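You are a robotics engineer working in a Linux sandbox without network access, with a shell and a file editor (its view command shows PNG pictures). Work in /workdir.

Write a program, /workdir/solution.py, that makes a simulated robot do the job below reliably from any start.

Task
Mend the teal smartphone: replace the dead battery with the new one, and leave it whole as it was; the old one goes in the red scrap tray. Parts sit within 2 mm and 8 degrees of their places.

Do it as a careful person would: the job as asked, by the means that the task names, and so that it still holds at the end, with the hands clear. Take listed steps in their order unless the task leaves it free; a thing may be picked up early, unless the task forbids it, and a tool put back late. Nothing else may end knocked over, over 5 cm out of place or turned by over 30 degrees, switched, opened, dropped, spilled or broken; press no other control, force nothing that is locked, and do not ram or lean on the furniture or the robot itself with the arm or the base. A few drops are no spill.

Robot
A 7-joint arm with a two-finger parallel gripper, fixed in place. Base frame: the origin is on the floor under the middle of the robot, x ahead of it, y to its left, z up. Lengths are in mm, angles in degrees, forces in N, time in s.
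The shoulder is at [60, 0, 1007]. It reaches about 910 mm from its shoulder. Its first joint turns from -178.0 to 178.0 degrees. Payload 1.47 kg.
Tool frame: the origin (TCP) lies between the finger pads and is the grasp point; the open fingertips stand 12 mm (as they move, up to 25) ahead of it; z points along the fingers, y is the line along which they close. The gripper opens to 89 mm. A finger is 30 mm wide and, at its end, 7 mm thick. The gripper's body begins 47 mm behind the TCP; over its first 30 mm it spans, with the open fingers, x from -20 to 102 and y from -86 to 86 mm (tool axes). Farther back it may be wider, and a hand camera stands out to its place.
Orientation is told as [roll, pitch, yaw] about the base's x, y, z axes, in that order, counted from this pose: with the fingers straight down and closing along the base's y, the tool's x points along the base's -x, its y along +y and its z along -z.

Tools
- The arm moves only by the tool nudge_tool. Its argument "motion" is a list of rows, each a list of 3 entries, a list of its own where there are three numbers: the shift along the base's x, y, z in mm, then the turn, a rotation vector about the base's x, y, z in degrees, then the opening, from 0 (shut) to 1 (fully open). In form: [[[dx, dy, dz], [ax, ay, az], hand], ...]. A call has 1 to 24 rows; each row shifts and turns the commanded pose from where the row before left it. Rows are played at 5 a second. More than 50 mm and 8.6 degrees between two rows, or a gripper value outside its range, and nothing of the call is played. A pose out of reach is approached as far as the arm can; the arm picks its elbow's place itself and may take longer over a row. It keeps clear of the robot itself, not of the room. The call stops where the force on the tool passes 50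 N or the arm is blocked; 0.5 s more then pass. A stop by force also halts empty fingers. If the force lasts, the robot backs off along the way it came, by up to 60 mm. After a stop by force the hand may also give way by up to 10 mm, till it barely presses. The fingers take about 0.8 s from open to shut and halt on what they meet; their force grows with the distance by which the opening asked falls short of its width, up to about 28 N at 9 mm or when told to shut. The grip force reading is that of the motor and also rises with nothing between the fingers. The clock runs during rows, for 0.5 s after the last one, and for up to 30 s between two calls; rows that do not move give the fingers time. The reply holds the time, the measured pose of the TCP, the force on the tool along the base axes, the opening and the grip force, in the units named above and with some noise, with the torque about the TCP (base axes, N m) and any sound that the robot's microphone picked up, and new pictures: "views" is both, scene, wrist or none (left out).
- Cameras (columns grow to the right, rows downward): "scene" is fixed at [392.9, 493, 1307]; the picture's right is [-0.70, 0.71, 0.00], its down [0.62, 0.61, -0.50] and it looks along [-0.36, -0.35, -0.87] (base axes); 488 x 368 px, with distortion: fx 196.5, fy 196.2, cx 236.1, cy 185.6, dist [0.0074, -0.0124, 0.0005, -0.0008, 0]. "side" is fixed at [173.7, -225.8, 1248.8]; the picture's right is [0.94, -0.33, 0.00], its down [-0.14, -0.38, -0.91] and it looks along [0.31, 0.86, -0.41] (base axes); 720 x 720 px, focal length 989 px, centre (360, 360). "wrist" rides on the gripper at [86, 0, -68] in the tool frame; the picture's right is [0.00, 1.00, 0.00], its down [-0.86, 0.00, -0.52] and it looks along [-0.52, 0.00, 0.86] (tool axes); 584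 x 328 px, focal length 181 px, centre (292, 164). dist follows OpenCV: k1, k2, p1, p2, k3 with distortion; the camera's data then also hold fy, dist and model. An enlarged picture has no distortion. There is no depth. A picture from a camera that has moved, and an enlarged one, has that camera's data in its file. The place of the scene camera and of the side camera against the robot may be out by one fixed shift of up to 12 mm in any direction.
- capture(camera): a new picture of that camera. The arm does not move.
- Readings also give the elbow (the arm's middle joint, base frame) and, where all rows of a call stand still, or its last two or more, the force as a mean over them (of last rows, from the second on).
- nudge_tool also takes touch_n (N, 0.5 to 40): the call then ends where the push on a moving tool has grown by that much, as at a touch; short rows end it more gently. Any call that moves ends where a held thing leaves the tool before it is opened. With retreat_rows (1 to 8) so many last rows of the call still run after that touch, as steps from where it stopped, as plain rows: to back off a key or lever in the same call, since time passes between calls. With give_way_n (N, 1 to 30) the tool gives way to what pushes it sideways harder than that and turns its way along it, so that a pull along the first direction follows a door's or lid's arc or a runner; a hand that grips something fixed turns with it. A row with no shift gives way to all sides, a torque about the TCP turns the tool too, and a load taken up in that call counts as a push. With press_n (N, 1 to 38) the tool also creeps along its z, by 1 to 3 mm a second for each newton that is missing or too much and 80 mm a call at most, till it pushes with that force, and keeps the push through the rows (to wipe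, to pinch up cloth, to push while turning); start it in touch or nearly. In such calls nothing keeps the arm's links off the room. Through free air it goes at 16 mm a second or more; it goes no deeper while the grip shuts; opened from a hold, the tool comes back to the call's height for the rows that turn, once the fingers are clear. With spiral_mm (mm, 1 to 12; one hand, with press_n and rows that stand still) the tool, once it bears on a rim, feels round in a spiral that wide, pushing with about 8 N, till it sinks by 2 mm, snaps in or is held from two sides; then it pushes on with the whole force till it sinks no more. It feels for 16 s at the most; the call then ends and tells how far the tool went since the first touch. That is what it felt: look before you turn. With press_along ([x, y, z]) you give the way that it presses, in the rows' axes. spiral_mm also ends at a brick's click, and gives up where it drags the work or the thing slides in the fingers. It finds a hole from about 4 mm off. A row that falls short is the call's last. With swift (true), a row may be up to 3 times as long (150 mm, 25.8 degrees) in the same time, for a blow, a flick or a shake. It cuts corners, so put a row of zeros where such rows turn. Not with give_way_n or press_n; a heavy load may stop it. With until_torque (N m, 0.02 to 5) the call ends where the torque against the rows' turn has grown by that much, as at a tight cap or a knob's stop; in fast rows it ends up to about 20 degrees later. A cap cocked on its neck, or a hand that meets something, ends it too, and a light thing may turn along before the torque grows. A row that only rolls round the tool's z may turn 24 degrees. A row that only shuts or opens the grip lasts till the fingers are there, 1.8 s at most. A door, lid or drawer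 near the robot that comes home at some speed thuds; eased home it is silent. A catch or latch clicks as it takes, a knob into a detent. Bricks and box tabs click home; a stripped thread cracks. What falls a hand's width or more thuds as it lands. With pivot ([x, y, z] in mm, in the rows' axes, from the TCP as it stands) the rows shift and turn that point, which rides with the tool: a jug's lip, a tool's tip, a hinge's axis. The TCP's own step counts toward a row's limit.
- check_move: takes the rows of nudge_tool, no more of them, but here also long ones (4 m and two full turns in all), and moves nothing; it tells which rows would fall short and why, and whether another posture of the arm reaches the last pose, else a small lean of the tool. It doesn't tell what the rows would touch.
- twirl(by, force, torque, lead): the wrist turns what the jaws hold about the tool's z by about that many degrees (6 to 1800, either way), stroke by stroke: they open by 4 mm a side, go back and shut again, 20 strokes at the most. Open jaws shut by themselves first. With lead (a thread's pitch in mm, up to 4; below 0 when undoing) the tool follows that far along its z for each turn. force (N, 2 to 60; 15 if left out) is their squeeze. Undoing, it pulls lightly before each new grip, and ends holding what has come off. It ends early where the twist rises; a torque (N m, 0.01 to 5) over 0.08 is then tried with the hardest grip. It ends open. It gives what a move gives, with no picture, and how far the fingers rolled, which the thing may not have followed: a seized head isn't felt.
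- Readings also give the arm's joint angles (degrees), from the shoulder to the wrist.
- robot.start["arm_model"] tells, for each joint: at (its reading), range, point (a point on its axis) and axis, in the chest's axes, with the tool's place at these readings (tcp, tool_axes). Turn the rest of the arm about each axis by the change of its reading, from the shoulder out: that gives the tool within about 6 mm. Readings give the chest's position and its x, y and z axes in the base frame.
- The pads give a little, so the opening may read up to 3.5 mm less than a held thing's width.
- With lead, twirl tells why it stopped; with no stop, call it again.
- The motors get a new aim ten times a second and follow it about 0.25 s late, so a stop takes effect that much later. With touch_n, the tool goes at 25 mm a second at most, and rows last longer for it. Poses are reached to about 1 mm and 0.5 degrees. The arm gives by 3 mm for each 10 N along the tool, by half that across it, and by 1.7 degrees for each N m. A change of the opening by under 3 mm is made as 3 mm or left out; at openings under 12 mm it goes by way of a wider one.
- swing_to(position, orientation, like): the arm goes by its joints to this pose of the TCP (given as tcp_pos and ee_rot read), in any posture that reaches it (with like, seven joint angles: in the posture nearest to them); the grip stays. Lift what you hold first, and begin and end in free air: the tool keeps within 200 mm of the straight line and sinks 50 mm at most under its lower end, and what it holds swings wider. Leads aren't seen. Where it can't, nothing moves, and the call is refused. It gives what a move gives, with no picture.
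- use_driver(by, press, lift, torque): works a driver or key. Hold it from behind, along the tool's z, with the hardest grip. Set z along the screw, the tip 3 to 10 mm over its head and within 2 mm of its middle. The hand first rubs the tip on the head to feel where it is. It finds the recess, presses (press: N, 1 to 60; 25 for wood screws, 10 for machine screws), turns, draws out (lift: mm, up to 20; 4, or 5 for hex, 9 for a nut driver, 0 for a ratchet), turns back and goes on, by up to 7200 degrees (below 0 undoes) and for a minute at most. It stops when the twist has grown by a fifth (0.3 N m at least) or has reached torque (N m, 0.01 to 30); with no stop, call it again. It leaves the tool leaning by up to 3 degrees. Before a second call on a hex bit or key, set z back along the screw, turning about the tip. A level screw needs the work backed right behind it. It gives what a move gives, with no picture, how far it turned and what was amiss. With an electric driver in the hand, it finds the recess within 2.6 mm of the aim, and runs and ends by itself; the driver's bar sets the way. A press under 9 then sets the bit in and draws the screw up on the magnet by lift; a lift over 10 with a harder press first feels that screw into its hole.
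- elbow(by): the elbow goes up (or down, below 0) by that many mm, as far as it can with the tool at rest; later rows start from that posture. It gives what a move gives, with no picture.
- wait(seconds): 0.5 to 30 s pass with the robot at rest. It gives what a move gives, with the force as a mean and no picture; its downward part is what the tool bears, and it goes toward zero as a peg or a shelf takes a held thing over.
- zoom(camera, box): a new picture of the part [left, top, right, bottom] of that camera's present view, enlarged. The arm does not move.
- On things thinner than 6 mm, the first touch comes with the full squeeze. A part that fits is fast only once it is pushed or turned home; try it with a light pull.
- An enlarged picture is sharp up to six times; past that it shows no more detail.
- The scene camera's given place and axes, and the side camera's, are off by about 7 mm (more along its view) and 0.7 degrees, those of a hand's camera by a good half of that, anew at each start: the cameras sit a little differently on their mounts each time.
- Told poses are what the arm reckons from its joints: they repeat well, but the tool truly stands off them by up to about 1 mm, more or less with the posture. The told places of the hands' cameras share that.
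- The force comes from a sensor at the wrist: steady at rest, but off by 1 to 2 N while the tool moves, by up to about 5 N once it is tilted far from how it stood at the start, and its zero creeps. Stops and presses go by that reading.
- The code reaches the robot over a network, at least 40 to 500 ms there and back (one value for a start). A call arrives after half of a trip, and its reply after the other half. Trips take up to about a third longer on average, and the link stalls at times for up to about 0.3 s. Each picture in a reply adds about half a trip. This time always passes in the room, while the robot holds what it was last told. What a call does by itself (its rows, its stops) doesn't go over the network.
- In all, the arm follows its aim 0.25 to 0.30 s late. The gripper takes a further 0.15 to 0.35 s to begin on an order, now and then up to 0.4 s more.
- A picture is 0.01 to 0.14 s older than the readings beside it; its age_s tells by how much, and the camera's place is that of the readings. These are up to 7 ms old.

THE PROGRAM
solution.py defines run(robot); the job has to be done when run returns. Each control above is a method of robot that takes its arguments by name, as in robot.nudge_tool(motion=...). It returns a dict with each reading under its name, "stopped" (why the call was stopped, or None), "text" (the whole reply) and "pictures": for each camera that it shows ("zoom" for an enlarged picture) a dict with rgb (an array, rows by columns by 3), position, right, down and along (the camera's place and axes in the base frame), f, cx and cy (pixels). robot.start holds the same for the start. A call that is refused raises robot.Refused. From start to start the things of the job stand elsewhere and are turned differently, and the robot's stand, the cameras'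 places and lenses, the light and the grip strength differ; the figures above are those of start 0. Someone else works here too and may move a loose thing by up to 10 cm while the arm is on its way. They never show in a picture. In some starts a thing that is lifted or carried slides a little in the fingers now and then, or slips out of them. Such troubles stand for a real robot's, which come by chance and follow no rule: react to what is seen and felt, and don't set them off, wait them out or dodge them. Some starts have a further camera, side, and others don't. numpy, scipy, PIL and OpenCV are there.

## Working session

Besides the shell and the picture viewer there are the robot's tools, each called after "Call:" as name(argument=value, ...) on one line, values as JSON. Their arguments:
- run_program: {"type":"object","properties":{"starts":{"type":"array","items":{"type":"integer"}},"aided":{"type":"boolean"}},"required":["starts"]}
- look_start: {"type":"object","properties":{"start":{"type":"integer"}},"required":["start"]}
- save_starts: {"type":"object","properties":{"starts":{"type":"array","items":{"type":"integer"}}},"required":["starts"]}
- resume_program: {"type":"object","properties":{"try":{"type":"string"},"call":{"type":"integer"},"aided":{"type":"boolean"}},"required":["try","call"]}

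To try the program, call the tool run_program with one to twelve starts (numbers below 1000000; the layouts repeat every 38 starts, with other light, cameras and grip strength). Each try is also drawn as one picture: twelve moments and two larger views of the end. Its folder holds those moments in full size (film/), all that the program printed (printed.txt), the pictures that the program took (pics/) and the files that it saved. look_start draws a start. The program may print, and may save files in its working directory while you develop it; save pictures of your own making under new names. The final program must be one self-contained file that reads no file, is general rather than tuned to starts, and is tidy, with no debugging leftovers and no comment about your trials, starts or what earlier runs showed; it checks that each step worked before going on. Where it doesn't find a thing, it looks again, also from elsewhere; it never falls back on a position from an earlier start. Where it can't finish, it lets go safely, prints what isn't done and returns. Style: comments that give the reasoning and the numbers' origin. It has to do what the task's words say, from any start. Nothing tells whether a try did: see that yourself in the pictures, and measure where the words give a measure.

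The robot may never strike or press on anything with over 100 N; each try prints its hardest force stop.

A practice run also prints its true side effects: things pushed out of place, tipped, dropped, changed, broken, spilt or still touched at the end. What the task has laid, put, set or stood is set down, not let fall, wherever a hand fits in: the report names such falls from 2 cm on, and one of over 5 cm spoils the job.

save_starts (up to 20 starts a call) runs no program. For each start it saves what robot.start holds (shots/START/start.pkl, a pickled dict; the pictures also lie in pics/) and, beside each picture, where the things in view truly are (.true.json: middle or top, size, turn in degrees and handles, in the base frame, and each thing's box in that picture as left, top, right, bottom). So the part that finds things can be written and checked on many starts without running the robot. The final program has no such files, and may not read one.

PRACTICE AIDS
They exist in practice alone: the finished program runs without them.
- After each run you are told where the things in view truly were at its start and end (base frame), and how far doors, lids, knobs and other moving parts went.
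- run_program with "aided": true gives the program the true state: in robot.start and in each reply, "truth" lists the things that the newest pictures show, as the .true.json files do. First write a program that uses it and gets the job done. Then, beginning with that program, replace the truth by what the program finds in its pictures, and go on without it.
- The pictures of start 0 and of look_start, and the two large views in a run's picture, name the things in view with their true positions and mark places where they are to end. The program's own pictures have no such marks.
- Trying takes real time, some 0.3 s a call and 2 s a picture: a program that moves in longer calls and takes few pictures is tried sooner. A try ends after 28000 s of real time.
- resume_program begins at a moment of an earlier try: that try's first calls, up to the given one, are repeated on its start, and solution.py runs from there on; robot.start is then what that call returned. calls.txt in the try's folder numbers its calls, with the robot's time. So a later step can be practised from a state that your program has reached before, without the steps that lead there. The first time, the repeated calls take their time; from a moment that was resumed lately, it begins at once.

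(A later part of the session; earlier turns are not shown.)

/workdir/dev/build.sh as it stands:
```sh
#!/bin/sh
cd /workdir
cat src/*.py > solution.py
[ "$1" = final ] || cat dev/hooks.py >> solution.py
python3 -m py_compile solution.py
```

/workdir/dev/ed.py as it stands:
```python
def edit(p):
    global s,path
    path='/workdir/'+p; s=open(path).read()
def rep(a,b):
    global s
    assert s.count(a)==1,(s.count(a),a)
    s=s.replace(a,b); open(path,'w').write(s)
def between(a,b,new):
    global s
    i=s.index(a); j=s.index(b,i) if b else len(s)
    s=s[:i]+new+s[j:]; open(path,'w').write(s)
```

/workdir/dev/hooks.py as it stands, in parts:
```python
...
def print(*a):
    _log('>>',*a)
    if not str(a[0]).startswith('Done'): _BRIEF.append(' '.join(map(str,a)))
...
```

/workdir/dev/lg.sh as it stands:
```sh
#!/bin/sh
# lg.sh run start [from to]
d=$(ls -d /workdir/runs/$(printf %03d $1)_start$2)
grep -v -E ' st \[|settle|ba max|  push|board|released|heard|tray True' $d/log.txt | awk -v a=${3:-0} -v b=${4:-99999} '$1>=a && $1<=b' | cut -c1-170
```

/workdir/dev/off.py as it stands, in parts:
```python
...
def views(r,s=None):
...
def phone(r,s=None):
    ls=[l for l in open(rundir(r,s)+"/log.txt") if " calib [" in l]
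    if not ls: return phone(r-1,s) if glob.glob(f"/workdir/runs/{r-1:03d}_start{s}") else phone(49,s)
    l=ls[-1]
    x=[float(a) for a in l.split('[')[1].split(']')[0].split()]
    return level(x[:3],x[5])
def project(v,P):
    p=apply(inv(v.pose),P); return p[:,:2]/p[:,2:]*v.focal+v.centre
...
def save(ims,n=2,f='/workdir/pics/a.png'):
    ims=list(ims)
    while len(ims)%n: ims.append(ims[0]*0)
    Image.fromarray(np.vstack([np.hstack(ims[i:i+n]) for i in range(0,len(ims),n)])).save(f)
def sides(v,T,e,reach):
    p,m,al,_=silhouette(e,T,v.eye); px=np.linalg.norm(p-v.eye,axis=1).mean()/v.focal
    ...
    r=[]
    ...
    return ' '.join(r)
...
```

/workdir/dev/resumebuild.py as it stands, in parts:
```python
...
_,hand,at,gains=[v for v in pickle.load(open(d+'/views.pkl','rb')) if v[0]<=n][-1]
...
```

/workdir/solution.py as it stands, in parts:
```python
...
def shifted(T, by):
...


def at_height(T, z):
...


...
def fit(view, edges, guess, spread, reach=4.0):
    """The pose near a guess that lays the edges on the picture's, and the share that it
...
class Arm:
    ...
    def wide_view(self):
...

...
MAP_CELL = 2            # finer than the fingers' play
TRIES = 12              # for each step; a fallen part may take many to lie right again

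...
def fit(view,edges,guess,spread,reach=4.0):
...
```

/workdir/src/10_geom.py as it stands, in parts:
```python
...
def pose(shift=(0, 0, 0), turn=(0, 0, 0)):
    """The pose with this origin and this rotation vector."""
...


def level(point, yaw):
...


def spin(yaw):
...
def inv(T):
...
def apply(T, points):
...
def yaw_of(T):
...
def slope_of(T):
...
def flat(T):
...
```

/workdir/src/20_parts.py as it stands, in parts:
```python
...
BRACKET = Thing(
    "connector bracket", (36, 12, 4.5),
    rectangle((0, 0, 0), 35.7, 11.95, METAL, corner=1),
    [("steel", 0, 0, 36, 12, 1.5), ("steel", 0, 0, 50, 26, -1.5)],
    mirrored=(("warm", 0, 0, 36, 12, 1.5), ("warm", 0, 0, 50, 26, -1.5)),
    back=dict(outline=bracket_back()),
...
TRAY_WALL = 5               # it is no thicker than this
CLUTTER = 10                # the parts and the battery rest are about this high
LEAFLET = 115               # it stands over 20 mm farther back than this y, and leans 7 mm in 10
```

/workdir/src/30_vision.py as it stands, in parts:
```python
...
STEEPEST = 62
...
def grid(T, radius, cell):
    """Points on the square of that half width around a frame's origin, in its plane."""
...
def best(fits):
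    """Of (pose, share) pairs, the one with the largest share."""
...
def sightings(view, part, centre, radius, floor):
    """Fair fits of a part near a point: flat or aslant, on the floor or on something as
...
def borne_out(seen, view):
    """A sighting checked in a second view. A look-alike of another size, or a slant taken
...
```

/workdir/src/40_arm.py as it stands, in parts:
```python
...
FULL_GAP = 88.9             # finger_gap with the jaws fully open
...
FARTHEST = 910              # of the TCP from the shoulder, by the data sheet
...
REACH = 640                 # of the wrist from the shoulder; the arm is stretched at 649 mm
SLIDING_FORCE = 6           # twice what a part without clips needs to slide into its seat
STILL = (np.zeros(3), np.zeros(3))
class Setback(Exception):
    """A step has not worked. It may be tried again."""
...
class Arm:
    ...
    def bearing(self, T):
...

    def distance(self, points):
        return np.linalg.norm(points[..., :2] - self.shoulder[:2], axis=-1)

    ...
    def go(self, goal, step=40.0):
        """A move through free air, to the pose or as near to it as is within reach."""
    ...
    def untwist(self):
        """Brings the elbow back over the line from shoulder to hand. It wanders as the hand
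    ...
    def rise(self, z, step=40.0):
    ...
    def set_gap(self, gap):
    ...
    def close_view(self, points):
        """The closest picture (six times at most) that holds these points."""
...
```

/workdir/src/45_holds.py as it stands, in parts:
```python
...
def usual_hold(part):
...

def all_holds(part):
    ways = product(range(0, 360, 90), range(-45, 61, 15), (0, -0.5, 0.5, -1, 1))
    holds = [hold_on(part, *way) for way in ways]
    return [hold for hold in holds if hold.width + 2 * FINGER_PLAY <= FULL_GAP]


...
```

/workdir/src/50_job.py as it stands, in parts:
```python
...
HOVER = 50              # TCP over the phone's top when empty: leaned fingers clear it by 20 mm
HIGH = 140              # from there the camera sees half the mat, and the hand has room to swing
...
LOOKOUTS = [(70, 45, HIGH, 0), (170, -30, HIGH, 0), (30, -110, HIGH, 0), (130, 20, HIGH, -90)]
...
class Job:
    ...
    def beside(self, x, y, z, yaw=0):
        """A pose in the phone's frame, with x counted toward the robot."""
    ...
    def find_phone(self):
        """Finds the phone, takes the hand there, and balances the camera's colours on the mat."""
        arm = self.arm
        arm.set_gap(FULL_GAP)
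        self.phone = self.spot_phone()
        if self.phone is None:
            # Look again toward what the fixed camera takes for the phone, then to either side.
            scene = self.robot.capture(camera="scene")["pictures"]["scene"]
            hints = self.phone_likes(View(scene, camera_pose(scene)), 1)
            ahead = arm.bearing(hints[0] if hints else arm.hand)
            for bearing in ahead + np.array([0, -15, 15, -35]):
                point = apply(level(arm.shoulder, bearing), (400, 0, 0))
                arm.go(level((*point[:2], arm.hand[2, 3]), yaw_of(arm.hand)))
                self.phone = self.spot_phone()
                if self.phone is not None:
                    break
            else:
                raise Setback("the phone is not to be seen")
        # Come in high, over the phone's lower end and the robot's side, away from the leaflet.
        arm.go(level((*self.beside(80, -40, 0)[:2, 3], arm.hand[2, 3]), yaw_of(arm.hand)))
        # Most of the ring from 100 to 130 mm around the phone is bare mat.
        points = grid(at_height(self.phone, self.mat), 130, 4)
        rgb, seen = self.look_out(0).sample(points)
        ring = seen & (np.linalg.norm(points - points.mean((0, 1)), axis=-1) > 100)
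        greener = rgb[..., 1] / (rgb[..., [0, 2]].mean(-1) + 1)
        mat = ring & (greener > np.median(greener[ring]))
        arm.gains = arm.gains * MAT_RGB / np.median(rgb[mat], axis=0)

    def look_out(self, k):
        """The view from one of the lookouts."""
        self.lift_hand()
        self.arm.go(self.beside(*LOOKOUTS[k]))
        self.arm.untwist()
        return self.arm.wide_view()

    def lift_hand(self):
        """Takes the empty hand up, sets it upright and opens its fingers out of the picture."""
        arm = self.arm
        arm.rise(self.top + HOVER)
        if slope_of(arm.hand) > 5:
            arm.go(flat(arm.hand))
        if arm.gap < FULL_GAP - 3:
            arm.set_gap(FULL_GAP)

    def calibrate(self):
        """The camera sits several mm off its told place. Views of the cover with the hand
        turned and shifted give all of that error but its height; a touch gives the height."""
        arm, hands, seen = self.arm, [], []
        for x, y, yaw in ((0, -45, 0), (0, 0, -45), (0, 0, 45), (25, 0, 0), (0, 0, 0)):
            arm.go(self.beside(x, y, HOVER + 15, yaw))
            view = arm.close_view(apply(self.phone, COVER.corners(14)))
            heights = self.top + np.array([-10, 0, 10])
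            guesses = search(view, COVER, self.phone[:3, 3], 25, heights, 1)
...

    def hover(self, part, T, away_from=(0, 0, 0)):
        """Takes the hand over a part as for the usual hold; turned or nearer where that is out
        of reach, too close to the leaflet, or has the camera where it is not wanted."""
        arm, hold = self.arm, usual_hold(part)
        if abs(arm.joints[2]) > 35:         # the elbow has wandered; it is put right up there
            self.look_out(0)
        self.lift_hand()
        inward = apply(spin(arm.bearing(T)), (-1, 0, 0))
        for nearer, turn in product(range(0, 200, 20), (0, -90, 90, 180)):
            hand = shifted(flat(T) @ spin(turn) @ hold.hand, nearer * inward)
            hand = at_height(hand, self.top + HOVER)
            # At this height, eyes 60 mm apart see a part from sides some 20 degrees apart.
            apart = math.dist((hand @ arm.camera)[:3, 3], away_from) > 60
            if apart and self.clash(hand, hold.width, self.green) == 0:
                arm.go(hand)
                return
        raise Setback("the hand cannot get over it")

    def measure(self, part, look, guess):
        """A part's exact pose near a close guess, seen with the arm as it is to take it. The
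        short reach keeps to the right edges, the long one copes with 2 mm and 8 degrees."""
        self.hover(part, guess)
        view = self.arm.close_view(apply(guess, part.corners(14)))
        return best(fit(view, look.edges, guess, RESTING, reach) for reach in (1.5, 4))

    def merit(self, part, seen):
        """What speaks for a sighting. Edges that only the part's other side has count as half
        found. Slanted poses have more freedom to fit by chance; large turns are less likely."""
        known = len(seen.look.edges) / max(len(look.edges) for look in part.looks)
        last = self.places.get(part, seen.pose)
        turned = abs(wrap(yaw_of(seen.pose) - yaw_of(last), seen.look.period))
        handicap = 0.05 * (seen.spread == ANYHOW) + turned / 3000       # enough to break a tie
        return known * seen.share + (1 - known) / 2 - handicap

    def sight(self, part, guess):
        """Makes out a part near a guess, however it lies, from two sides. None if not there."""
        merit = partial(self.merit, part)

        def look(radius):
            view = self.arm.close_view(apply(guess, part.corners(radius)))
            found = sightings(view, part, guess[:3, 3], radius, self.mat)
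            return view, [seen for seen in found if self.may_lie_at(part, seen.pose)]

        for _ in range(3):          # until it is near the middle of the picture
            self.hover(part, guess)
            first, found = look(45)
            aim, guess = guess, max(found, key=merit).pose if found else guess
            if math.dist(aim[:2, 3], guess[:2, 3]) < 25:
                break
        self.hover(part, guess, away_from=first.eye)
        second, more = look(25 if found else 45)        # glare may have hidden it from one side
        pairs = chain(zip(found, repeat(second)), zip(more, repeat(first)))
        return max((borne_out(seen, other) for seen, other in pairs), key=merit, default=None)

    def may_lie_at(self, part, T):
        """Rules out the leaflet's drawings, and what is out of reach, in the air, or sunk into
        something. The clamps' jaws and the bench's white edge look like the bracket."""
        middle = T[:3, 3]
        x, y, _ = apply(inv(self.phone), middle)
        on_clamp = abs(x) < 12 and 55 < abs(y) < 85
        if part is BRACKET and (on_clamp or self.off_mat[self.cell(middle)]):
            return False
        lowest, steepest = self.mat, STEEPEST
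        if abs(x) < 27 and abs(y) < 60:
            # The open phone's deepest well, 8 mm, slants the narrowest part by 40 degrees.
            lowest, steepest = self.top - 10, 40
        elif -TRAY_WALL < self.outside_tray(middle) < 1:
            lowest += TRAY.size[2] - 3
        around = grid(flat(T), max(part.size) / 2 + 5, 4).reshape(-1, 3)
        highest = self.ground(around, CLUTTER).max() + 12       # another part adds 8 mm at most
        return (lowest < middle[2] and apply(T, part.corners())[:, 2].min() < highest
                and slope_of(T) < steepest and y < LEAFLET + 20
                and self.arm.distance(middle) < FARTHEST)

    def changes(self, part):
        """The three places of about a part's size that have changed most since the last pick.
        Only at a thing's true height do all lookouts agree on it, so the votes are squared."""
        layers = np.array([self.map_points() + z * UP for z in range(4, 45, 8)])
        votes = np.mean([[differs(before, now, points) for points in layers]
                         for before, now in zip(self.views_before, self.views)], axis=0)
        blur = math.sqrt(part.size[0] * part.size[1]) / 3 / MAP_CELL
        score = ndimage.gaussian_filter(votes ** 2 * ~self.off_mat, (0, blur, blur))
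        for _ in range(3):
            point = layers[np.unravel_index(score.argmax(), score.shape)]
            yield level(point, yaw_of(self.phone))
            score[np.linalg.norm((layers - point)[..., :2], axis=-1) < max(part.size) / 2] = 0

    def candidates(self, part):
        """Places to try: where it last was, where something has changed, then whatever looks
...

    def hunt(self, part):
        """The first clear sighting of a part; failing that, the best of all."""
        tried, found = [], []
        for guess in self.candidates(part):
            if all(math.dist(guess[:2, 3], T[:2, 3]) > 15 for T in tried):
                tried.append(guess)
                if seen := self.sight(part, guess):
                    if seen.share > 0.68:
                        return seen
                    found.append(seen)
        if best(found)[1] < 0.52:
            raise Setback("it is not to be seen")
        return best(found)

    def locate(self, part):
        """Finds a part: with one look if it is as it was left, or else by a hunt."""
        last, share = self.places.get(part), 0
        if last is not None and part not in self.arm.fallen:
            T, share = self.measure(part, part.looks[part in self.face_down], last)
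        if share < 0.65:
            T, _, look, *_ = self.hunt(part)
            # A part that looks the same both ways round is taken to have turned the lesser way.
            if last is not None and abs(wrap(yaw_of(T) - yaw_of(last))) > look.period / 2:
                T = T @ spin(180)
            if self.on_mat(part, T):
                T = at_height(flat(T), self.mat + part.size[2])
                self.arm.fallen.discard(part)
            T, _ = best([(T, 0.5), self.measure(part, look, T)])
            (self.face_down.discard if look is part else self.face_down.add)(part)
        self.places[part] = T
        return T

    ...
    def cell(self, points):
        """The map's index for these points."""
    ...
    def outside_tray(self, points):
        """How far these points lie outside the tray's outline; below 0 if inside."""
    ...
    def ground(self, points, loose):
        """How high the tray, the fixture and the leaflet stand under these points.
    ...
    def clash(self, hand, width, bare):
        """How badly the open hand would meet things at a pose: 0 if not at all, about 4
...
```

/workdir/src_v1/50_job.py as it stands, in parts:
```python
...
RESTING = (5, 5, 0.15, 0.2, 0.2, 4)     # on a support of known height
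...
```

```bash
cd /workdir; cp -r src src_v6pre; cat > /tmp/e.py <<'EOF'
exec(open('/workdir/dev/ed.py').read())
edit('src/40_arm.py')
rep('''SLIDING_FORCE = 6 ''','''NEUTRAL = 455               # with the hand this far out and high up, the upper arm stands upright
SLIDING_FORCE = 6 ''')
rep('''    def distance(self, points):''','''    def out(self, bearing, distance, z):
        """The point at this bearing and level distance from the shoulder, and at this height."""
        return apply(level((*self.shoulder[:2], z), bearing), (distance, 0, 0))

    def distance(self, points):''')
edit('src/45_holds.py')
rep('''def all_holds(part):''','''def looking_hold(part, camera):
    """An upright hand with its camera over the same spot as in the usual hold. To go from
    place to place with the hand leaned would throw the elbow about."""
    hold = usual_hold(part)
    return replace(hold, hand=pose((hold.hand @ camera - camera)[:3, 3]))


def all_holds(part):''')
edit('src/50_job.py')
rep('''                point = apply(level(arm.shoulder, bearing), (400, 0, 0))
                arm.go(level((*point[:2], arm.hand[2, 3]), yaw_of(arm.hand)))
''','''                arm.go(level(arm.out(bearing, 400, arm.hand[2, 3]), yaw_of(arm.hand)))
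''')
between('    def lift_hand(self):','    def calibrate','''    def lift_hand(self):
        """Takes the empty hand up, sets it upright and opens its fingers out of the picture.
        A much twisted arm is put right where its first and third joints are in line."""
        arm = self.arm
        arm.rise(self.top + HOVER)
        if slope_of(arm.hand) > 5:
            with suppress(Setback):         # a twisted arm may be in its own way
                arm.go(flat(arm.hand))
        if arm.gap < FULL_GAP - 3:
            arm.set_gap(FULL_GAP)
        if abs(arm.joints[2]) > 35:
            point = arm.out(arm.bearing(self.phone), NEUTRAL, self.top + HIGH)
            arm.go(level(point, yaw_of(self.phone)))
            arm.untwist()

''')
between('    def hover(self, part','        inward = apply(spin(arm.bearing(T))','''    def hover(self, hold, T, away_from=(0, 0, 0)):
        """Takes the hand over a part as for a hold; turned or nearer where that is out of
        reach, too close to the leaflet, or has the camera where it is not wanted."""
        arm = self.arm
        self.lift_hand()
''')
rep('''        self.hover(part, guess)
        view = self.arm.close_view(apply(guess, part.corners(14)))''','''        self.hover(usual_hold(part), guess)
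        view = self.arm.close_view(apply(guess, part.corners(14)))''')
between('    def sight(self, part, guess):','    def changes(self, part):','''    def sight(self, part, guess):
        """Makes out a part near a guess, however it lies, from two sides. None if not there."""
        merit, hold = partial(self.merit, part), looking_hold(part, self.arm.camera)

        def possible(found):
            return [seen for seen in found if self.may_lie_at(part, seen.pose)]

        def look(radius):
            view = self.arm.close_view(apply(guess, part.corners(radius)))
            return view, possible(sightings(view, part, guess[:3, 3], radius, self.mat))

        for _ in range(3):          # until it is near the middle of the picture
            self.hover(hold, guess)
            first, found = look(45)
            aim, guess = guess, max(found, key=merit).pose if found else guess
            if math.dist(aim[:2, 3], guess[:2, 3]) < 25:
                break
        self.hover(hold, guess, away_from=first.eye)
        second, more = look(25 if found else 45)        # glare may have hidden it from one side
        pairs = chain(zip(found, repeat(second)), zip(more, repeat(first)))
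        return max(possible(borne_out(*pair) for pair in pairs), key=merit, default=None)

    def may_lie_at(self, part, T):
        """Rules out the leaflet's drawings, and what is out of reach, in the air, or sunk into
        something. The clamps' jaws and the bench's white edge look like the bracket."""
        middle, corners = T[:3, 3], apply(T, part.corners())
        x, y, _ = apply(inv(self.phone), middle)
        on_clamp = abs(x) < 12 and 55 < abs(y) < 85
        if part is BRACKET and (on_clamp or self.off_mat[self.cell(middle)]):
            return False
        floor, steepest = self.mat, STEEPEST
        if abs(x) < 27 and abs(y) < 60:
            # The open phone's deepest well, 8 mm, slants the narrowest part by 40 degrees.
            inside = (abs(apply(inv(self.phone), corners)[:, :2]) < (27, 60)).all(1)
            floor, steepest = np.where(inside, self.top - 8, self.mat), 40
        in_wall = -TRAY_WALL < self.outside_tray(middle) < 1 and middle[2] < self.tray[2, 3] - 3
        sunk = in_wall or (corners[:, 2] < floor - 6).any()     # a view is good to about 4 mm
        around = grid(flat(T), max(part.size) / 2 + 5, 4).reshape(-1, 3)
        highest = self.ground(around, CLUTTER).max() + 12       # another part adds 8 mm at most
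        return (not sunk and corners[:, 2].min() < highest and slope_of(T) < steepest
                and y < LEAFLET + 20 and self.arm.distance(middle) < FARTHEST)

''')
between('    def hunt(self, part):','    def locate(self, part):','''    def hunt(self, part):
        """The first clear sighting of a part. Failing that, the best of the fair ones near where
        it last was: it is moved or falls by 100 mm at most, and look-alikes are everywhere."""
        tried, fair = [], []
        for guess in self.candidates(part):
            if any(math.dist(guess[:2, 3], T[:2, 3]) < 15 for T in tried):
                continue
            tried.append(guess)
            with suppress(Setback):         # the arm does not get to every place
                if seen := self.sight(part, guess):
                    if seen.share > 0.68:
                        return seen
                    if math.dist(self.places.get(part, guess)[:2, 3], seen.pose[:2, 3]) < 120:
                        fair.append(seen)
        if best(fair)[1] < 0.52:
            raise Setback("it is not to be seen")
        return best(fair)

''')
rep('''        if self.phone is not None:
            self.arm.rise(self.top + HIGH)''','''        if self.phone is not None:
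            self.lift_hand()
            self.arm.rise(self.top + HIGH)''')
EOF
python3 /tmp/e.py; sh dev/build.sh; cat dev/resumebuild.py; grep -n "" runs/053_start25/calls.txt | sed -n '110,116p;465,470p'; grep -n "" runs/053_start23/calls.txt | sed -n '132,136p'
```

```text
"""resumebuild.py RUN START CALL STEPINDEX NSTEPS: debug build that goes on from a logged moment."""
exec(open('/workdir/dev/off.py').read())
import re,os
r,s,n,k,m=map(int,sys.argv[1:6]); d=rundir(r,s)
_,hand,at,gains=[v for v in pickle.load(open(d+'/views.pkl','rb')) if v[0]<=n][-1]
P=phone(r,s); places={}; last=None
for l in open(d+'/log.txt'):
    if int(re.search(r'#(\d+)',l)[1])>n: break
    q=re.search(r'(measure|DROP) ([a-z ]+?)(?: in| out)? \[([^\]]+)\]',l)
    if q: places[q[2]]=[float(x) for x in q[3].split()]; last=q[2]
os.system('sh /workdir/dev/build.sh')
open('/workdir/solution.py','a').write(f'''
_run0=run
def run(robot):
    st=dict(robot.wait(seconds=0.5)); st['pictures']=robot.capture(camera='wrist')['pictures']; st.setdefault('chest position',[0,0,1006.8])
    class R:
        start=st; Refused=robot.Refused
        def __getattr__(s,n): return getattr(robot,n)
    _i0=Job.__init__
    def i(j,rb):
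        _i0(j,rb); j.phone=np.array({P.tolist()}); j.arm.camera=np.array({(inv(hand)@at).tolist()}); j.arm.gains=np.array({gains.tolist()})
        by={{p.name:p for p in (COVER,COIL,BRACKET,DEAD_BATTERY,NEW_BATTERY)}}
        j.places={{p:j.seat(p) for p in (COVER,COIL,BRACKET,DEAD_BATTERY)}}
        for a,x in {places}.items(): j.places[by[a]]=j.phone@pose(x[:3],x[3:])
        j.arm.fallen.add(by[{last!r}])
    Job.__init__=i
    _p0=Job.persist; c=[-1]
    def p(j,what,*a):
        c[0]+=1
        return _p0(j,what,*a) if {k}<=c[0]<{k+m} or what=='stand clear' else True
    Job.persist=p
    _run0(R())
''')
110:110 154.1 s nudge_tool
111:111 156.3 s nudge_tool
112:112 158.2 s nudge_tool
113:113 159.4 s nudge_tool
114:114 161.1 s nudge_tool
115:115 163.1 s nudge_tool
116:116 166.5 s nudge_tool
465:465 1076.6 s swing_to
466:466 1077.6 s swing_to
467:467 1078.5 s swing_to
468:468 1078.7 s capture
469:469 1081.3 s nudge_tool
470:470 1082.8 s nudge_tool
132:132 185.9 s nudge_tool
133:133 188.1 s nudge_tool
134:134 190.0 s nudge_tool
135:135 191.2 s nudge_tool
136:136 193.0 s nudge_tool
```

```bash
cd /workdir; python3 dev/resumebuild.py 53 25 467 4 1; grep -n "j.places\[by" solution.py | cut -c1-400; sed -i "s/'connector bracket': \[[^]]*\]/'connector bracket': [-34,18,-34.5,0,0,-90]/; s/^TRIES = 12/TRIES = 5/" solution.py; grep -n "j.places\[by" solution.py | cut -c1-400
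```

```text
1694:        for a,x in {'cover': [-91.6, -104.1, -31.0, -0.2, -0.0, -0.2], 'coil plate': [61.2, -127.7, -33.0, 0.0, 0.0, 15.4], 'connector bracket': [-34.9, 19.3, -26.2, -0.0, -0.0, -91.8]}.items(): j.places[by[a]]=j.phone@pose(x[:3],x[3:])
1694:        for a,x in {'cover': [-91.6, -104.1, -31.0, -0.2, -0.0, -0.2], 'coil plate': [61.2, -127.7, -33.0, 0.0, 0.0, 15.4], 'connector bracket': [-34,18,-34.5,0,0,-90]}.items(): j.places[by[a]]=j.phone@pose(x[:3],x[3:])
```

Call:
resume_program(try="053_start25", call=467, aided=true)

```text
start 25: the program ran to its end; ended at 2356 s after 356 calls; force stops 0; side effects: none; picture: runs/054_start25/film.png
truly, at the start (base frame, mm): new battery middle [239.0, 408.0, 754.0], turned 31.0 degrees; smartphone cover middle [318.0, 615.0, 775.0], turned 45.0 degrees; red scrap tray top [196.0, 574.0, 744.0], turned -33.0 degrees; battery rest middle [242.0, 402.0, 746.0], turned 31.0 degrees; scrap tray middle [196.0, 574.0, 752.0], turned -33.0 degrees
truly, at the end (base frame, mm): new battery middle [239.0, 408.0, 754.0], turned 31.0 degrees; coil plate middle [451.0, 567.0, 743.0], turned 60.0 degrees; connector bracket middle [280.0, 605.0, 750.0], turned -47.0 degrees; smartphone cover middle [326.0, 477.0, 744.0], turned 45.0 degrees; dead battery middle [322.0, 611.0, 773.0], turned 45.0 degrees; red scrap tray top [196.0, 574.0, 744.0], turned -33.0 degrees; battery rest middle [242.0, 402.0, 746.0], turned 31.0 degrees; scrap tray middle [196.0, 574.0, 752.0], turned -33.0 degrees; smartphone leaflet middle [180.0, 847.0, 873.0], turned 50.0 degrees
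truly, parts that move: door lever turns from 0 (shut) to 40 (open) degrees: -0 at the start, -0 to -0 on the way, -0 at the end
it is not to be seen | Not done: take out the connector bracket; put the dead battery in the scrap tray; fit the new battery; refit the connector bracket; refit the coil plate; refit the cover; see that the dead battery is still in the tray cpu 517
```

```bash
cd /workdir; head -22 runs/054_start25/joints.txt | cut -c1-140; sh dev/lg.sh 54 25 | cut -c1-130 | head -40; awk '{print $12}' runs/054_start25/joints.txt | tr -d , | sort -n | sed -n '1p;$p'
```

```text
1 nudge_tool [236.0, 419.6, 919.5] [0.2, 0.0, -45.4] [-60.0, -114.2, 47.3, 117.5, 96.7, 137.4, -119.5] [-47.9, 263.1, 919.1]
2 nudge_tool [237.2, 598.3, 919.5] [-0.4, 0.0, -45.6] [-69.7, -94.4, 57.3, 74.5, 104.6, 120.3, -93.4] [-0.9, 291.0, 1013.0]
3 swing_to [236.8, 598.7, 919.4] [-0.6, 0.0, -45.6] [-62.7, -65.2, 95.6, 74.7, 64.7, 92.0, -91.0] [-16.1, 261.7, 1124.8]
4 swing_to [237.2, 598.2, 918.9] [-0.6, 0.0, -45.6] [-62.9, -64.2, 97.0, 74.8, 63.3, 91.1, -90.6] [-14.8, 261.1, 1128.9]
5 swing_to [237.3, 598.3, 919.3] [-0.6, 0.0, -45.6] [-62.9, -64.2, 97.0, 74.8, 63.3, 91.1, -90.6] [-14.8, 261.1, 1128.9]
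6 swing_to [237.3, 598.3, 919.3] [-0.6, 0.0, -45.6] [-62.9, -64.2, 96.9, 74.8, 63.3, 91.1, -90.6] [-14.8, 261.1, 1128.9]
7 swing_to [237.3, 598.3, 919.3] [-0.6, 0.0, -45.6] [-62.9, -64.2, 96.9, 74.8, 63.3, 91.1, -90.6] [-14.8, 261.1, 1128.9]
8 swing_to [237.3, 598.3, 919.3] [-0.6, 0.0, -45.6] [-62.9, -64.2, 96.9, 74.8, 63.3, 91.1, -90.6] [-14.8, 261.1, 1128.9]
10 nudge_tool [236.6, 418.3, 918.5] [0.1, 0.2, -45.5] [-25.8, -14.9, 89.3, 124.6, 18.2, 56.8, -81.3] [16.1, 80.1, 1290.2]
11 swing_to [236.5, 418.5, 918.1] [0.3, 0.3, -45.5] [14.4, 0.1, 52.7, 125.4, 0.1, 54.2, -67.4] [81.0, 48.1, 1300.1]
12 swing_to [236.6, 418.5, 918.6] [0.3, 0.3, -45.6] [14.3, 0.0, 52.8, 125.4, 0.2, 54.2, -67.5] [81.0, 48.1, 1300.1]
13 swing_to [236.6, 418.6, 918.5] [0.3, 0.3, -45.6] [14.3, 0.0, 52.8, 125.4, 0.2, 54.2, -67.5] [81.0, 48.1, 1300.1]
14 swing_to [236.6, 418.5, 918.5] [0.3, 0.3, -45.6] [14.3, 0.0, 52.8, 125.4, 0.2, 54.2, -67.5] [81.0, 48.1, 1300.1]
15 swing_to [236.6, 418.6, 918.5] [0.3, 0.3, -45.6] [14.3, 0.0, 52.8, 125.4, 0.2, 54.2, -67.5] [81.0, 48.1, 1300.1]
16 swing_to [236.6, 418.5, 918.5] [0.3, 0.3, -45.6] [14.3, 0.0, 52.8, 125.4, 0.2, 54.2, -67.5] [81.0, 48.1, 1300.1]
17 nudge_tool [218.0, 475.1, 919.1] [0.2, -0.2, -45.5] [21.8, 13.8, 53.1, 114.5, -13.3, 57.8, -53.2] [137.0, 75.9, 1283.9]
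18 swing_to [217.8, 475.1, 918.6] [0.0, -0.1, -45.6] [48.7, 9.4, 24.1, 114.6, -4.7, 56.9, -59.4] [107.1, 86.0, 1288.0]
19 swing_to [217.1, 475.1, 918.8] [0.1, -0.1, -45.5] [66.7, 8.6, 5.2, 114.7, -1.1, 56.7, -62.0] [93.0, 90.1, 1289.2]
21 nudge_tool [375.1, 515.5, 919.0] [0.0, -0.1, -45.5] [59.7, 28.2, -1.4, 86.8, 0.6, 65.0, -76.2] [154.0, 159.0, 1239.9]
23 nudge_tool [250.1, 575.7, 828.7] [0.0, 0.1, -135.5] [82.5, 35.2, -13.3, 92.2, 9.5, 53.6, 21.4] [100.0, 206.9, 1217.1]
25 nudge_tool [292.2, 615.8, 830.7] [0.1, -0.1, -46.2] [66.9, 45.3, 3.7, 73.8, -3.1, 60.9, -62.8] [153.2, 227.0, 1175.8]
27 nudge_tool [230.3, 677.7, 828.2] [-0.4, 0.1, 133.8] [88.0, 59.2, -24.9, 53.3, 22.2, 71.1, 113.5] [92.0, 274.9, 1116.0]
  1132 #28  sight connector bracket none at [-34.  18. -34.] n 216 T[-35, 19, -29] y-92 t180
  1155 #34  sight connector bracket [-259.5   72.9   -8.4  -19.     8.3   97.6] q0.32 m0.36  n 145 T[-35, 19, -29] y-92 t180
  1180 #40  sight connector bracket none at [-215.  134.   -2.] n 208 T[-35, 19, -29] y-92 t180
  1197 #44  sight connector bracket none at [-242.  134.  -18.] n 144 T[-35, 19, -29] y-92 t180
  1219 #50  sight connector bracket none at [-256. -107.  -18.] n 144 T[-35, 19, -29] y-92 t180
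  1245 #58  sight connector bracket none at [ 25.  68. -34.] n 144 T[-35, 19, -29] y-92 t180
  1266 #62  sight connector bracket none at [  3. -91. -34.] n 144 T[-35, 19, -29] y-92 t180
  1291 #68  sight connector bracket none at [-249.   -2.  -18.] n 144 T[-35, 19, -29] y-92 t180
  1312 #72  sight connector bracket none at [-249.  -29.  -18.] n 144 T[-35, 19, -29] y-92 t180
  1334 #76  sight connector bracket none at [-249.  -45.  -18.] n 144 T[-35, 19, -29] y-92 t180
  1373 #84  sight connector bracket [-182.  -126.9  -25.4   10.9   -4.9   79.3] q0.51 m0.45  n 346 T[-35, 19, -29] y-92 t180
  1402 #90  sight connector bracket [-255.7  111.    -2.5   -8.3   -8.9   89.1] q0.32 m0.36  n 145 T[-35, 19, -29] y-92 t180
  1402 #90  >> Setback (take out the connector bracket): it is not to be seen
  1442 #103 sight connector bracket [ 13.3  72.4 -20.6  12.1  48.2  10. ] q0.33 m0.25 DOWN n 217 T[-35, 19, -29] y-92 t180
  1472 #112 sight connector bracket none at [ 17.  68. -34.] n 144 T[-35, 19, -29] y-92 t180
  1498 #118 sight connector bracket none at [-249.    2.  -18.] n 144 T[-35, 19, -29] y-92 t180
  1521 #122 sight connector bracket none at [-249.  -17.  -18.] n 144 T[-35, 19, -29] y-92 t180
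  1547 #127 sight connector bracket [-259.6  -59.6   -8.5  -21.5    7.5   97.6] q0.26 m0.33  n 145 T[-35, 19, -29] y-92 t180
  1575 #134 sight connector bracket [-258.3   95.5   -8.1  -18.8    8.9   98.2] q0.28 m0.34  n 145 T[-35, 19, -29] y-92 t180
  1590 #138 sight connector bracket none at [-254.  134.  -18.] n 144 T[-35, 19, -29] y-92 t180
  1606 #142 sight connector bracket [-260.5   78.8   -6.2  -21.9    8.    97.2] q0.26 m0.33  n 145 T[-35, 19, -29] y-92 t180
  1606 #142 >> Setback (take out the connector bracket): it is not to be seen
  1642 #155 sight connector bracket [ 12.4  71.8 -20.7  12.   45.3  10.9] q0.30 m0.23 DOWN n 217 T[-35, 19, -29] y-92 t180
  1667 #162 sight connector bracket [-14.5  73.6 -22.6  15.7 -47.3 -12.3] q0.30 m0.33  n 145 T[-35, 19, -29] y-92 t180
  1690 #168 sight connector bracket none at [ 33.  68. -34.] n 144 T[-35, 19, -29] y-92 t180
  1715 #174 sight connector bracket none at [-249.    6.  -18.] n 144 T[-35, 19, -29] y-92 t180
  1736 #178 sight connector bracket none at [-249.  -29.  -18.] n 144 T[-35, 19, -29] y-92 t180
  1757 #182 sight connector bracket none at [-249.  -14.  -18.] n 144 T[-35, 19, -29] y-92 t180
  1782 #189 sight connector bracket [-255.8  128.5   -2.7   -7.9  -10.1   88.7] q0.32 m0.36  n 146 T[-35, 19, -29] y-92 t180
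  1803 #194 sight connector bracket [-204.7 -109.4  -36.1   -0.     0.   -14. ] q0.39 m0.42  n 153 T[-35, 19, -29] y-92 t180
  1836 #206 sight connector bracket none at [-254.  134.  -18.] n 144 T[-35, 19, -29] y-92 t180
  1855 #210 sight connector bracket none at [ -7. -90. -34.] n 144 T[-35, 19, -29] y-92 t180
  1855 #210 >> Setback (take out the connector bracket): it is not to be seen
  1892 #223 sight connector bracket [ 12.5  69.2 -14.5   9.9  46.1  10.8] q0.32 m0.24 DOWN n 217 T[-35, 19, -29] y-92 t180
  1915 #229 sight connector bracket [-256.5  128.5   -2.7   -8.6   -9.2   89.1] q0.32 m0.36  n 146 T[-35, 19, -29] y-92 t180
  1936 #235 sight connector bracket none at [-254.  -97.  -18.] n 144 T[-35, 19, -29] y-92 t180
  1960 #242 sight connector bracket none at [ 17.  68. -34.] n 144 T[-35, 19, -29] y-92 t180
  1980 #246 sight connector bracket none at [ 33.  68. -34.] n 144 T[-35, 19, -29] y-92 t180
  2004 #252 sight connector bracket none at [-249.    2.  -18.] n 144 T[-35, 19, -29] y-92 t180
  2024 #256 sight connector bracket none at [-249.  -49.  -18.] n 144 T[-35, 19, -29] y-92 t180
43.8
148.4
```

```bash
cd /workdir; python3 - <<'EOF'
exec(open('/workdir/dev/off.py').read())
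import json,glob
print(open('/workdir/dev/off.py').read()[:1800])
EOF
ls runs/054_start25/pics | head -20
```

```text
import sys,time,json,pickle,glob
from PIL import Image
for f in ('10_geom','20_parts','30_vision','40_arm','45_holds','50_job'): exec(open(f'/workdir/src/{f}.py').read())
np.set_printoptions(precision=2, suppress=True, linewidth=200)
def rundir(r,s=None): return sorted(glob.glob(f'/workdir/runs/{r:03d}_start{"*" if s is None else s}'))[0]
def views(r,s=None):
    d=rundir(r,s); out={}
    fs=[f for f in sorted(glob.glob(d+'/pics/*.png'),key=lambda f:int(f.split('/')[-1].split('_')[0])) if '/000_' not in f and 'scene' not in f and 'side' not in f]
    vs=pickle.load(open(d+'/views.pkl','rb')); fs=fs[len(fs)-len(vs):] if len(fs)==len(vs)+1 else fs
    for f,(n,hand,at,gains) in zip(fs,vs):
        f=[f]
        c=json.load(open(f[0].replace('.png','.json'))); c['rgb']=np.array(Image.open(f[0]).convert('RGB'))
        v=View(c,at,gains); v.hand=hand; v.file=f[0]; out[n]=v
    return out
def phone(r,s=None):
    ls=[l for l in open(rundir(r,s)+"/log.txt") if " calib [" in l]
    if not ls: return phone(r-1,s) if glob.glob(f"/workdir/runs/{r-1:03d}_start{s}") else phone(49,s)
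    l=ls[-1]
    x=[float(a) for a in l.split('[')[1].split(']')[0].split()]
    return level(x[:3],x[5])
def project(v,P):
    p=apply(inv(v.pose),P); return p[:,:2]/p[:,2:]*v.focal+v.centre
def draw(v,edges,T,scale=1,reach=1.5,gain=1):
    im=cv2.resize(np.clip(v.rgb*gain,0,255).astype(np.uint8),None,fx=scale,fy=scale)
    p,m,al,_=silhouette(edges,T,v.eye); px=np.linalg.norm(p-v.eye,axis=1).mean()/v.focal
    off,st=match(v,p,m,al,edges[:,7:],reach,px)
    for q,q2,o,s in zip(project(v,p)*scale,project(v,p+off[:,None]*m)*scale,off,st):
        ok=s>7 and abs(o)<max(.3,px)
        cv2.circle(im,(int(q[0]),int(q[1])),1,(0,255,0) if ok else (255,0,255),-1)
        if not ok and s>7: cv2.circle(im,(int(q
527_wrist.json
527_wrist.png
537_wrist.json
537_wrist.png
549_wrist.json
549_wrist.png
551_wrist.json
551_wrist.png
553_zoom.json
553_zoom.png
555_zoom.json
555_zoom.png
557_zoom.json
557_zoom.png
558_wrist.json
558_wrist.png
561_zoom.json
561_zoom.png
563_zoom.json
563_zoom.png
```

```bash
cd /workdir; python3 - <<'EOF'
exec(open('/workdir/dev/off.py').read())
ims=[]
for r,s,t,rng in ((54,25,(-35,19,-27),(23,29)),(54,25,(-35,19,-27),(97,104)),(53,25,(-35,19,-27),(125,136)),(53,23,(-31,-23,-27),(145,154))):
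    V=views(r,s); P=phone(53,s)
    for k,w in V.items():
        if rng[0]<=k<=rng[1] and 'zoom' in w.file:
            p=apply(P,[t]); q=project(w,p)[0]; sc=w.focal/np.linalg.norm(p[0]-w.eye); f=150/(35*sc)
            M=np.array([[f,0,150-f*q[0]],[0,f,150-f*q[1]]])
            im=cv2.warpAffine(np.clip(w.rgb*1.3,0,255).astype(np.uint8),M,(300,300),flags=cv2.INTER_CUBIC)
            cv2.putText(im,f'{r}/{s}/{k} eye {(apply(inv(P),w.eye)-t).round().astype(int)}',(4,14),0,.42,(255,255,0)); ims.append(im)
print(len(ims)); save(ims,4)
EOF
```

```text
11
```

View /workdir/pics/a.png

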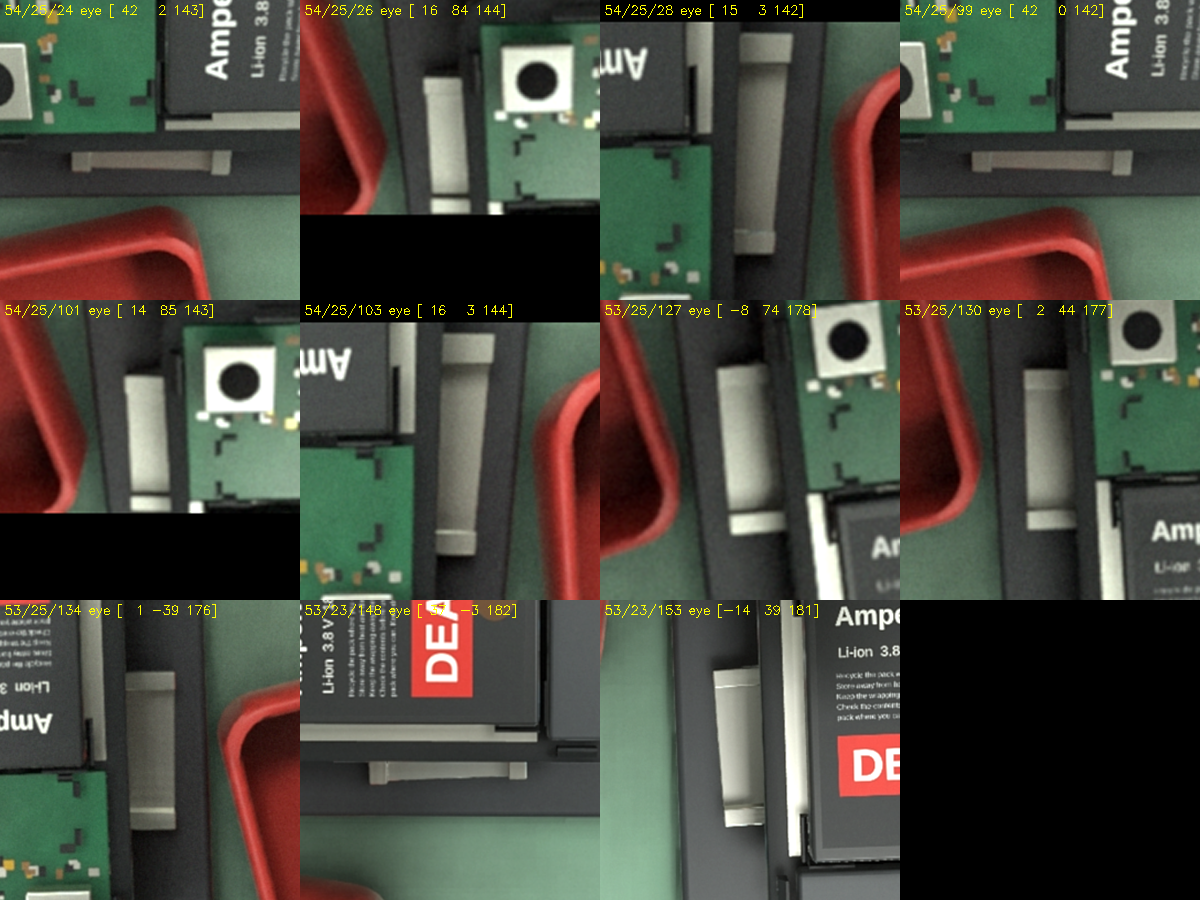

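```bash
cd /workdir; cat > /tmp/e.py <<'EOF'
exec(open('/workdir/dev/ed.py').read())
edit('src/45_holds.py')
between('def looking_hold(part, camera):','def all_holds(part):','')
edit('src/50_job.py')
between('    def look_out(self, k):','    def calibrate','''    def look_out(self, k):
        """The view from one of the lookouts. An arm that is twisted by nearly a quarter turn
        can only be got round where its first and third joints are in line."""
        arm = self.arm
        self.lift_hand()
        if abs(arm.joints[2]) > 70:
            point = arm.out(arm.bearing(self.phone), NEUTRAL, self.top + HIGH)
            arm.go(level(point, yaw_of(self.phone)))
            arm.untwist()
        arm.go(self.beside(*LOOKOUTS[k]))
        arm.untwist()
        return arm.wide_view()

    def lift_hand(self):
        """Takes the empty hand up, sets it upright and opens its fingers out of the picture."""
        arm = self.arm
        arm.rise(self.top + HOVER)
        if slope_of(arm.hand) > 5:
            with suppress(Setback):         # a twisted arm may be in its own way
                arm.go(flat(arm.hand))
        if arm.gap < FULL_GAP - 3:
            arm.set_gap(FULL_GAP)

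''')
between('    def hover(self, hold','    def merit','''    def over(self, T, hands):
        """Hand poses at hovering height: these poses in a part's frame, in each quarter turn."""
        return [at_height(flat(T) @ spin(turn) @ hand, self.top + HOVER)
                for hand in hands for turn in (0, -90, 90, 180)]

    def viewpoints(self, part, T):
        """Hand poses to see a part from, first those from which the least of it is hidden. The
        hand is shifted rather than leaned: leaned, it throws the elbow about on long ways."""
        camera, corners = self.arm.camera, apply(T, part.corners(5))
        ahead = (usual_hold(part).hand @ camera - camera)[1, 3]

        def hidden(hand):
            """Only the lowest quarter of a line of sight is as low as the fixture."""
            points = np.linspace(corners, (hand @ camera)[:3, 3], 48)[1:12].reshape(-1, 3)
            return np.maximum(self.ground(points, 0) - points[:, 2], 0).sum() // 10

        return sorted(self.over(T, [pose((x, ahead, 0)) for x in (0, -45, 45)]), key=hidden)

    def hover(self, part, hands, away_from=(0, 0, 0)):
        """Takes the hand to the first of these poses that is within reach, clear of the leaflet,
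        and has the camera where it is wanted; if there is none, to one nearer the robot."""
        arm = self.arm
        self.lift_hand()
        if abs(arm.joints[2]) > 35:         # the elbow has wandered; it is put right up there
            self.look_out(0)
        for nearer, hand in product(range(0, 200, 20), hands):
            hand = shifted(hand, apply(spin(arm.bearing(hand)), (-nearer, 0, 0)))
            # At this height, eyes 55 mm apart see a part from sides some 20 degrees apart.
            apart = math.dist((hand @ arm.camera)[:3, 3], away_from) > 55
            if apart and self.clash(hand, part.size[0], self.green) == 0:
                arm.go(hand)
                return
        raise Setback("the hand cannot get over it")

    def measure(self, part, look, guess):
        """A part's exact pose near a close guess, seen with the arm as it is to take it. The
        short reach keeps to the right edges, the long one copes with 2 mm and 8 degrees."""
        self.hover(part, self.over(guess, [usual_hold(part).hand]))
        view = self.arm.close_view(apply(guess, part.corners(14)))
        return best(fit(view, look.edges, guess, RESTING, reach) for reach in (1.5, 4))

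''')
rep('''        merit, hold = partial(self.merit, part), looking_hold(part, self.arm.camera)
''','''        merit = partial(self.merit, part)
''')
rep('''            self.hover(hold, guess)
''','''            self.hover(part, self.viewpoints(part, guess))
''')
rep('''        self.hover(hold, guess, away_from=first.eye)''','''        self.hover(part, self.viewpoints(part, guess), away_from=first.eye)''')
rep('''            self.lift_hand()
            self.arm.rise(self.top + HIGH)''','''            self.look_out(0)''')
EOF
python3 /tmp/e.py; python3 dev/resumebuild.py 53 25 467 4 1;  sed -i "s/'connector bracket': \[[^]]*\]/'connector bracket': [-34,18,-34.5,0,0,-90]/; s/^TRIES = 12/TRIES = 7/" solution.py
```

```text
(no output)
```

Call:
resume_program(try="053_start25", call=467, aided=true)

```text
start 25: the program ran to its end; ended at 2373 s after 450 calls; force stops 0; side effects: none; picture: runs/055_start25/film.png
truly, at the start (base frame, mm): new battery middle [239.0, 408.0, 754.0], turned 31.0 degrees; smartphone cover middle [318.0, 615.0, 775.0], turned 45.0 degrees; red scrap tray top [196.0, 574.0, 744.0], turned -33.0 degrees; battery rest middle [242.0, 402.0, 746.0], turned 31.0 degrees; scrap tray middle [196.0, 574.0, 752.0], turned -33.0 degrees
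truly, at the end (base frame, mm): new battery middle [239.0, 408.0, 754.0], turned 31.0 degrees; coil plate middle [451.0, 567.0, 743.0], turned 60.0 degrees; connector bracket middle [280.0, 605.0, 750.0], turned -47.0 degrees; smartphone cover middle [326.0, 477.0, 744.0], turned 45.0 degrees; dead battery middle [322.0, 611.0, 773.0], turned 45.0 degrees; red scrap tray top [196.0, 574.0, 744.0], turned -33.0 degrees; scrap tray middle [196.0, 574.0, 752.0], turned -33.0 degrees; battery rest middle [242.0, 402.0, 746.0], turned 31.0 degrees; smartphone leaflet middle [180.0, 847.0, 873.0], turned 50.0 degrees; polishing cloth middle [546.0, 866.0, 758.0], its own corners [[602.0, 854.0, 741.0], [589.0, 933.0, 751.0], [419.0, 861.0, 741.0], [561.0, 805.0, 741.0]], 24% lying open
truly, parts that move: door lever turns from 0 (shut) to 40 (open) degrees: -0 at the start, -0 to -0 on the way, -0 at the end
something is in the fingers' way | it is hemmed in | something is in the fingers' way | it is not to be seen | something is in the fingers' way | it is not to be seen | Not done: take out the connector bracket; put the dead battery in the scrap tray; fit the new battery; refit the connector bracket; refit the coil plate; refit the cover; see that the dead battery is still in the tray cpu 465
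```

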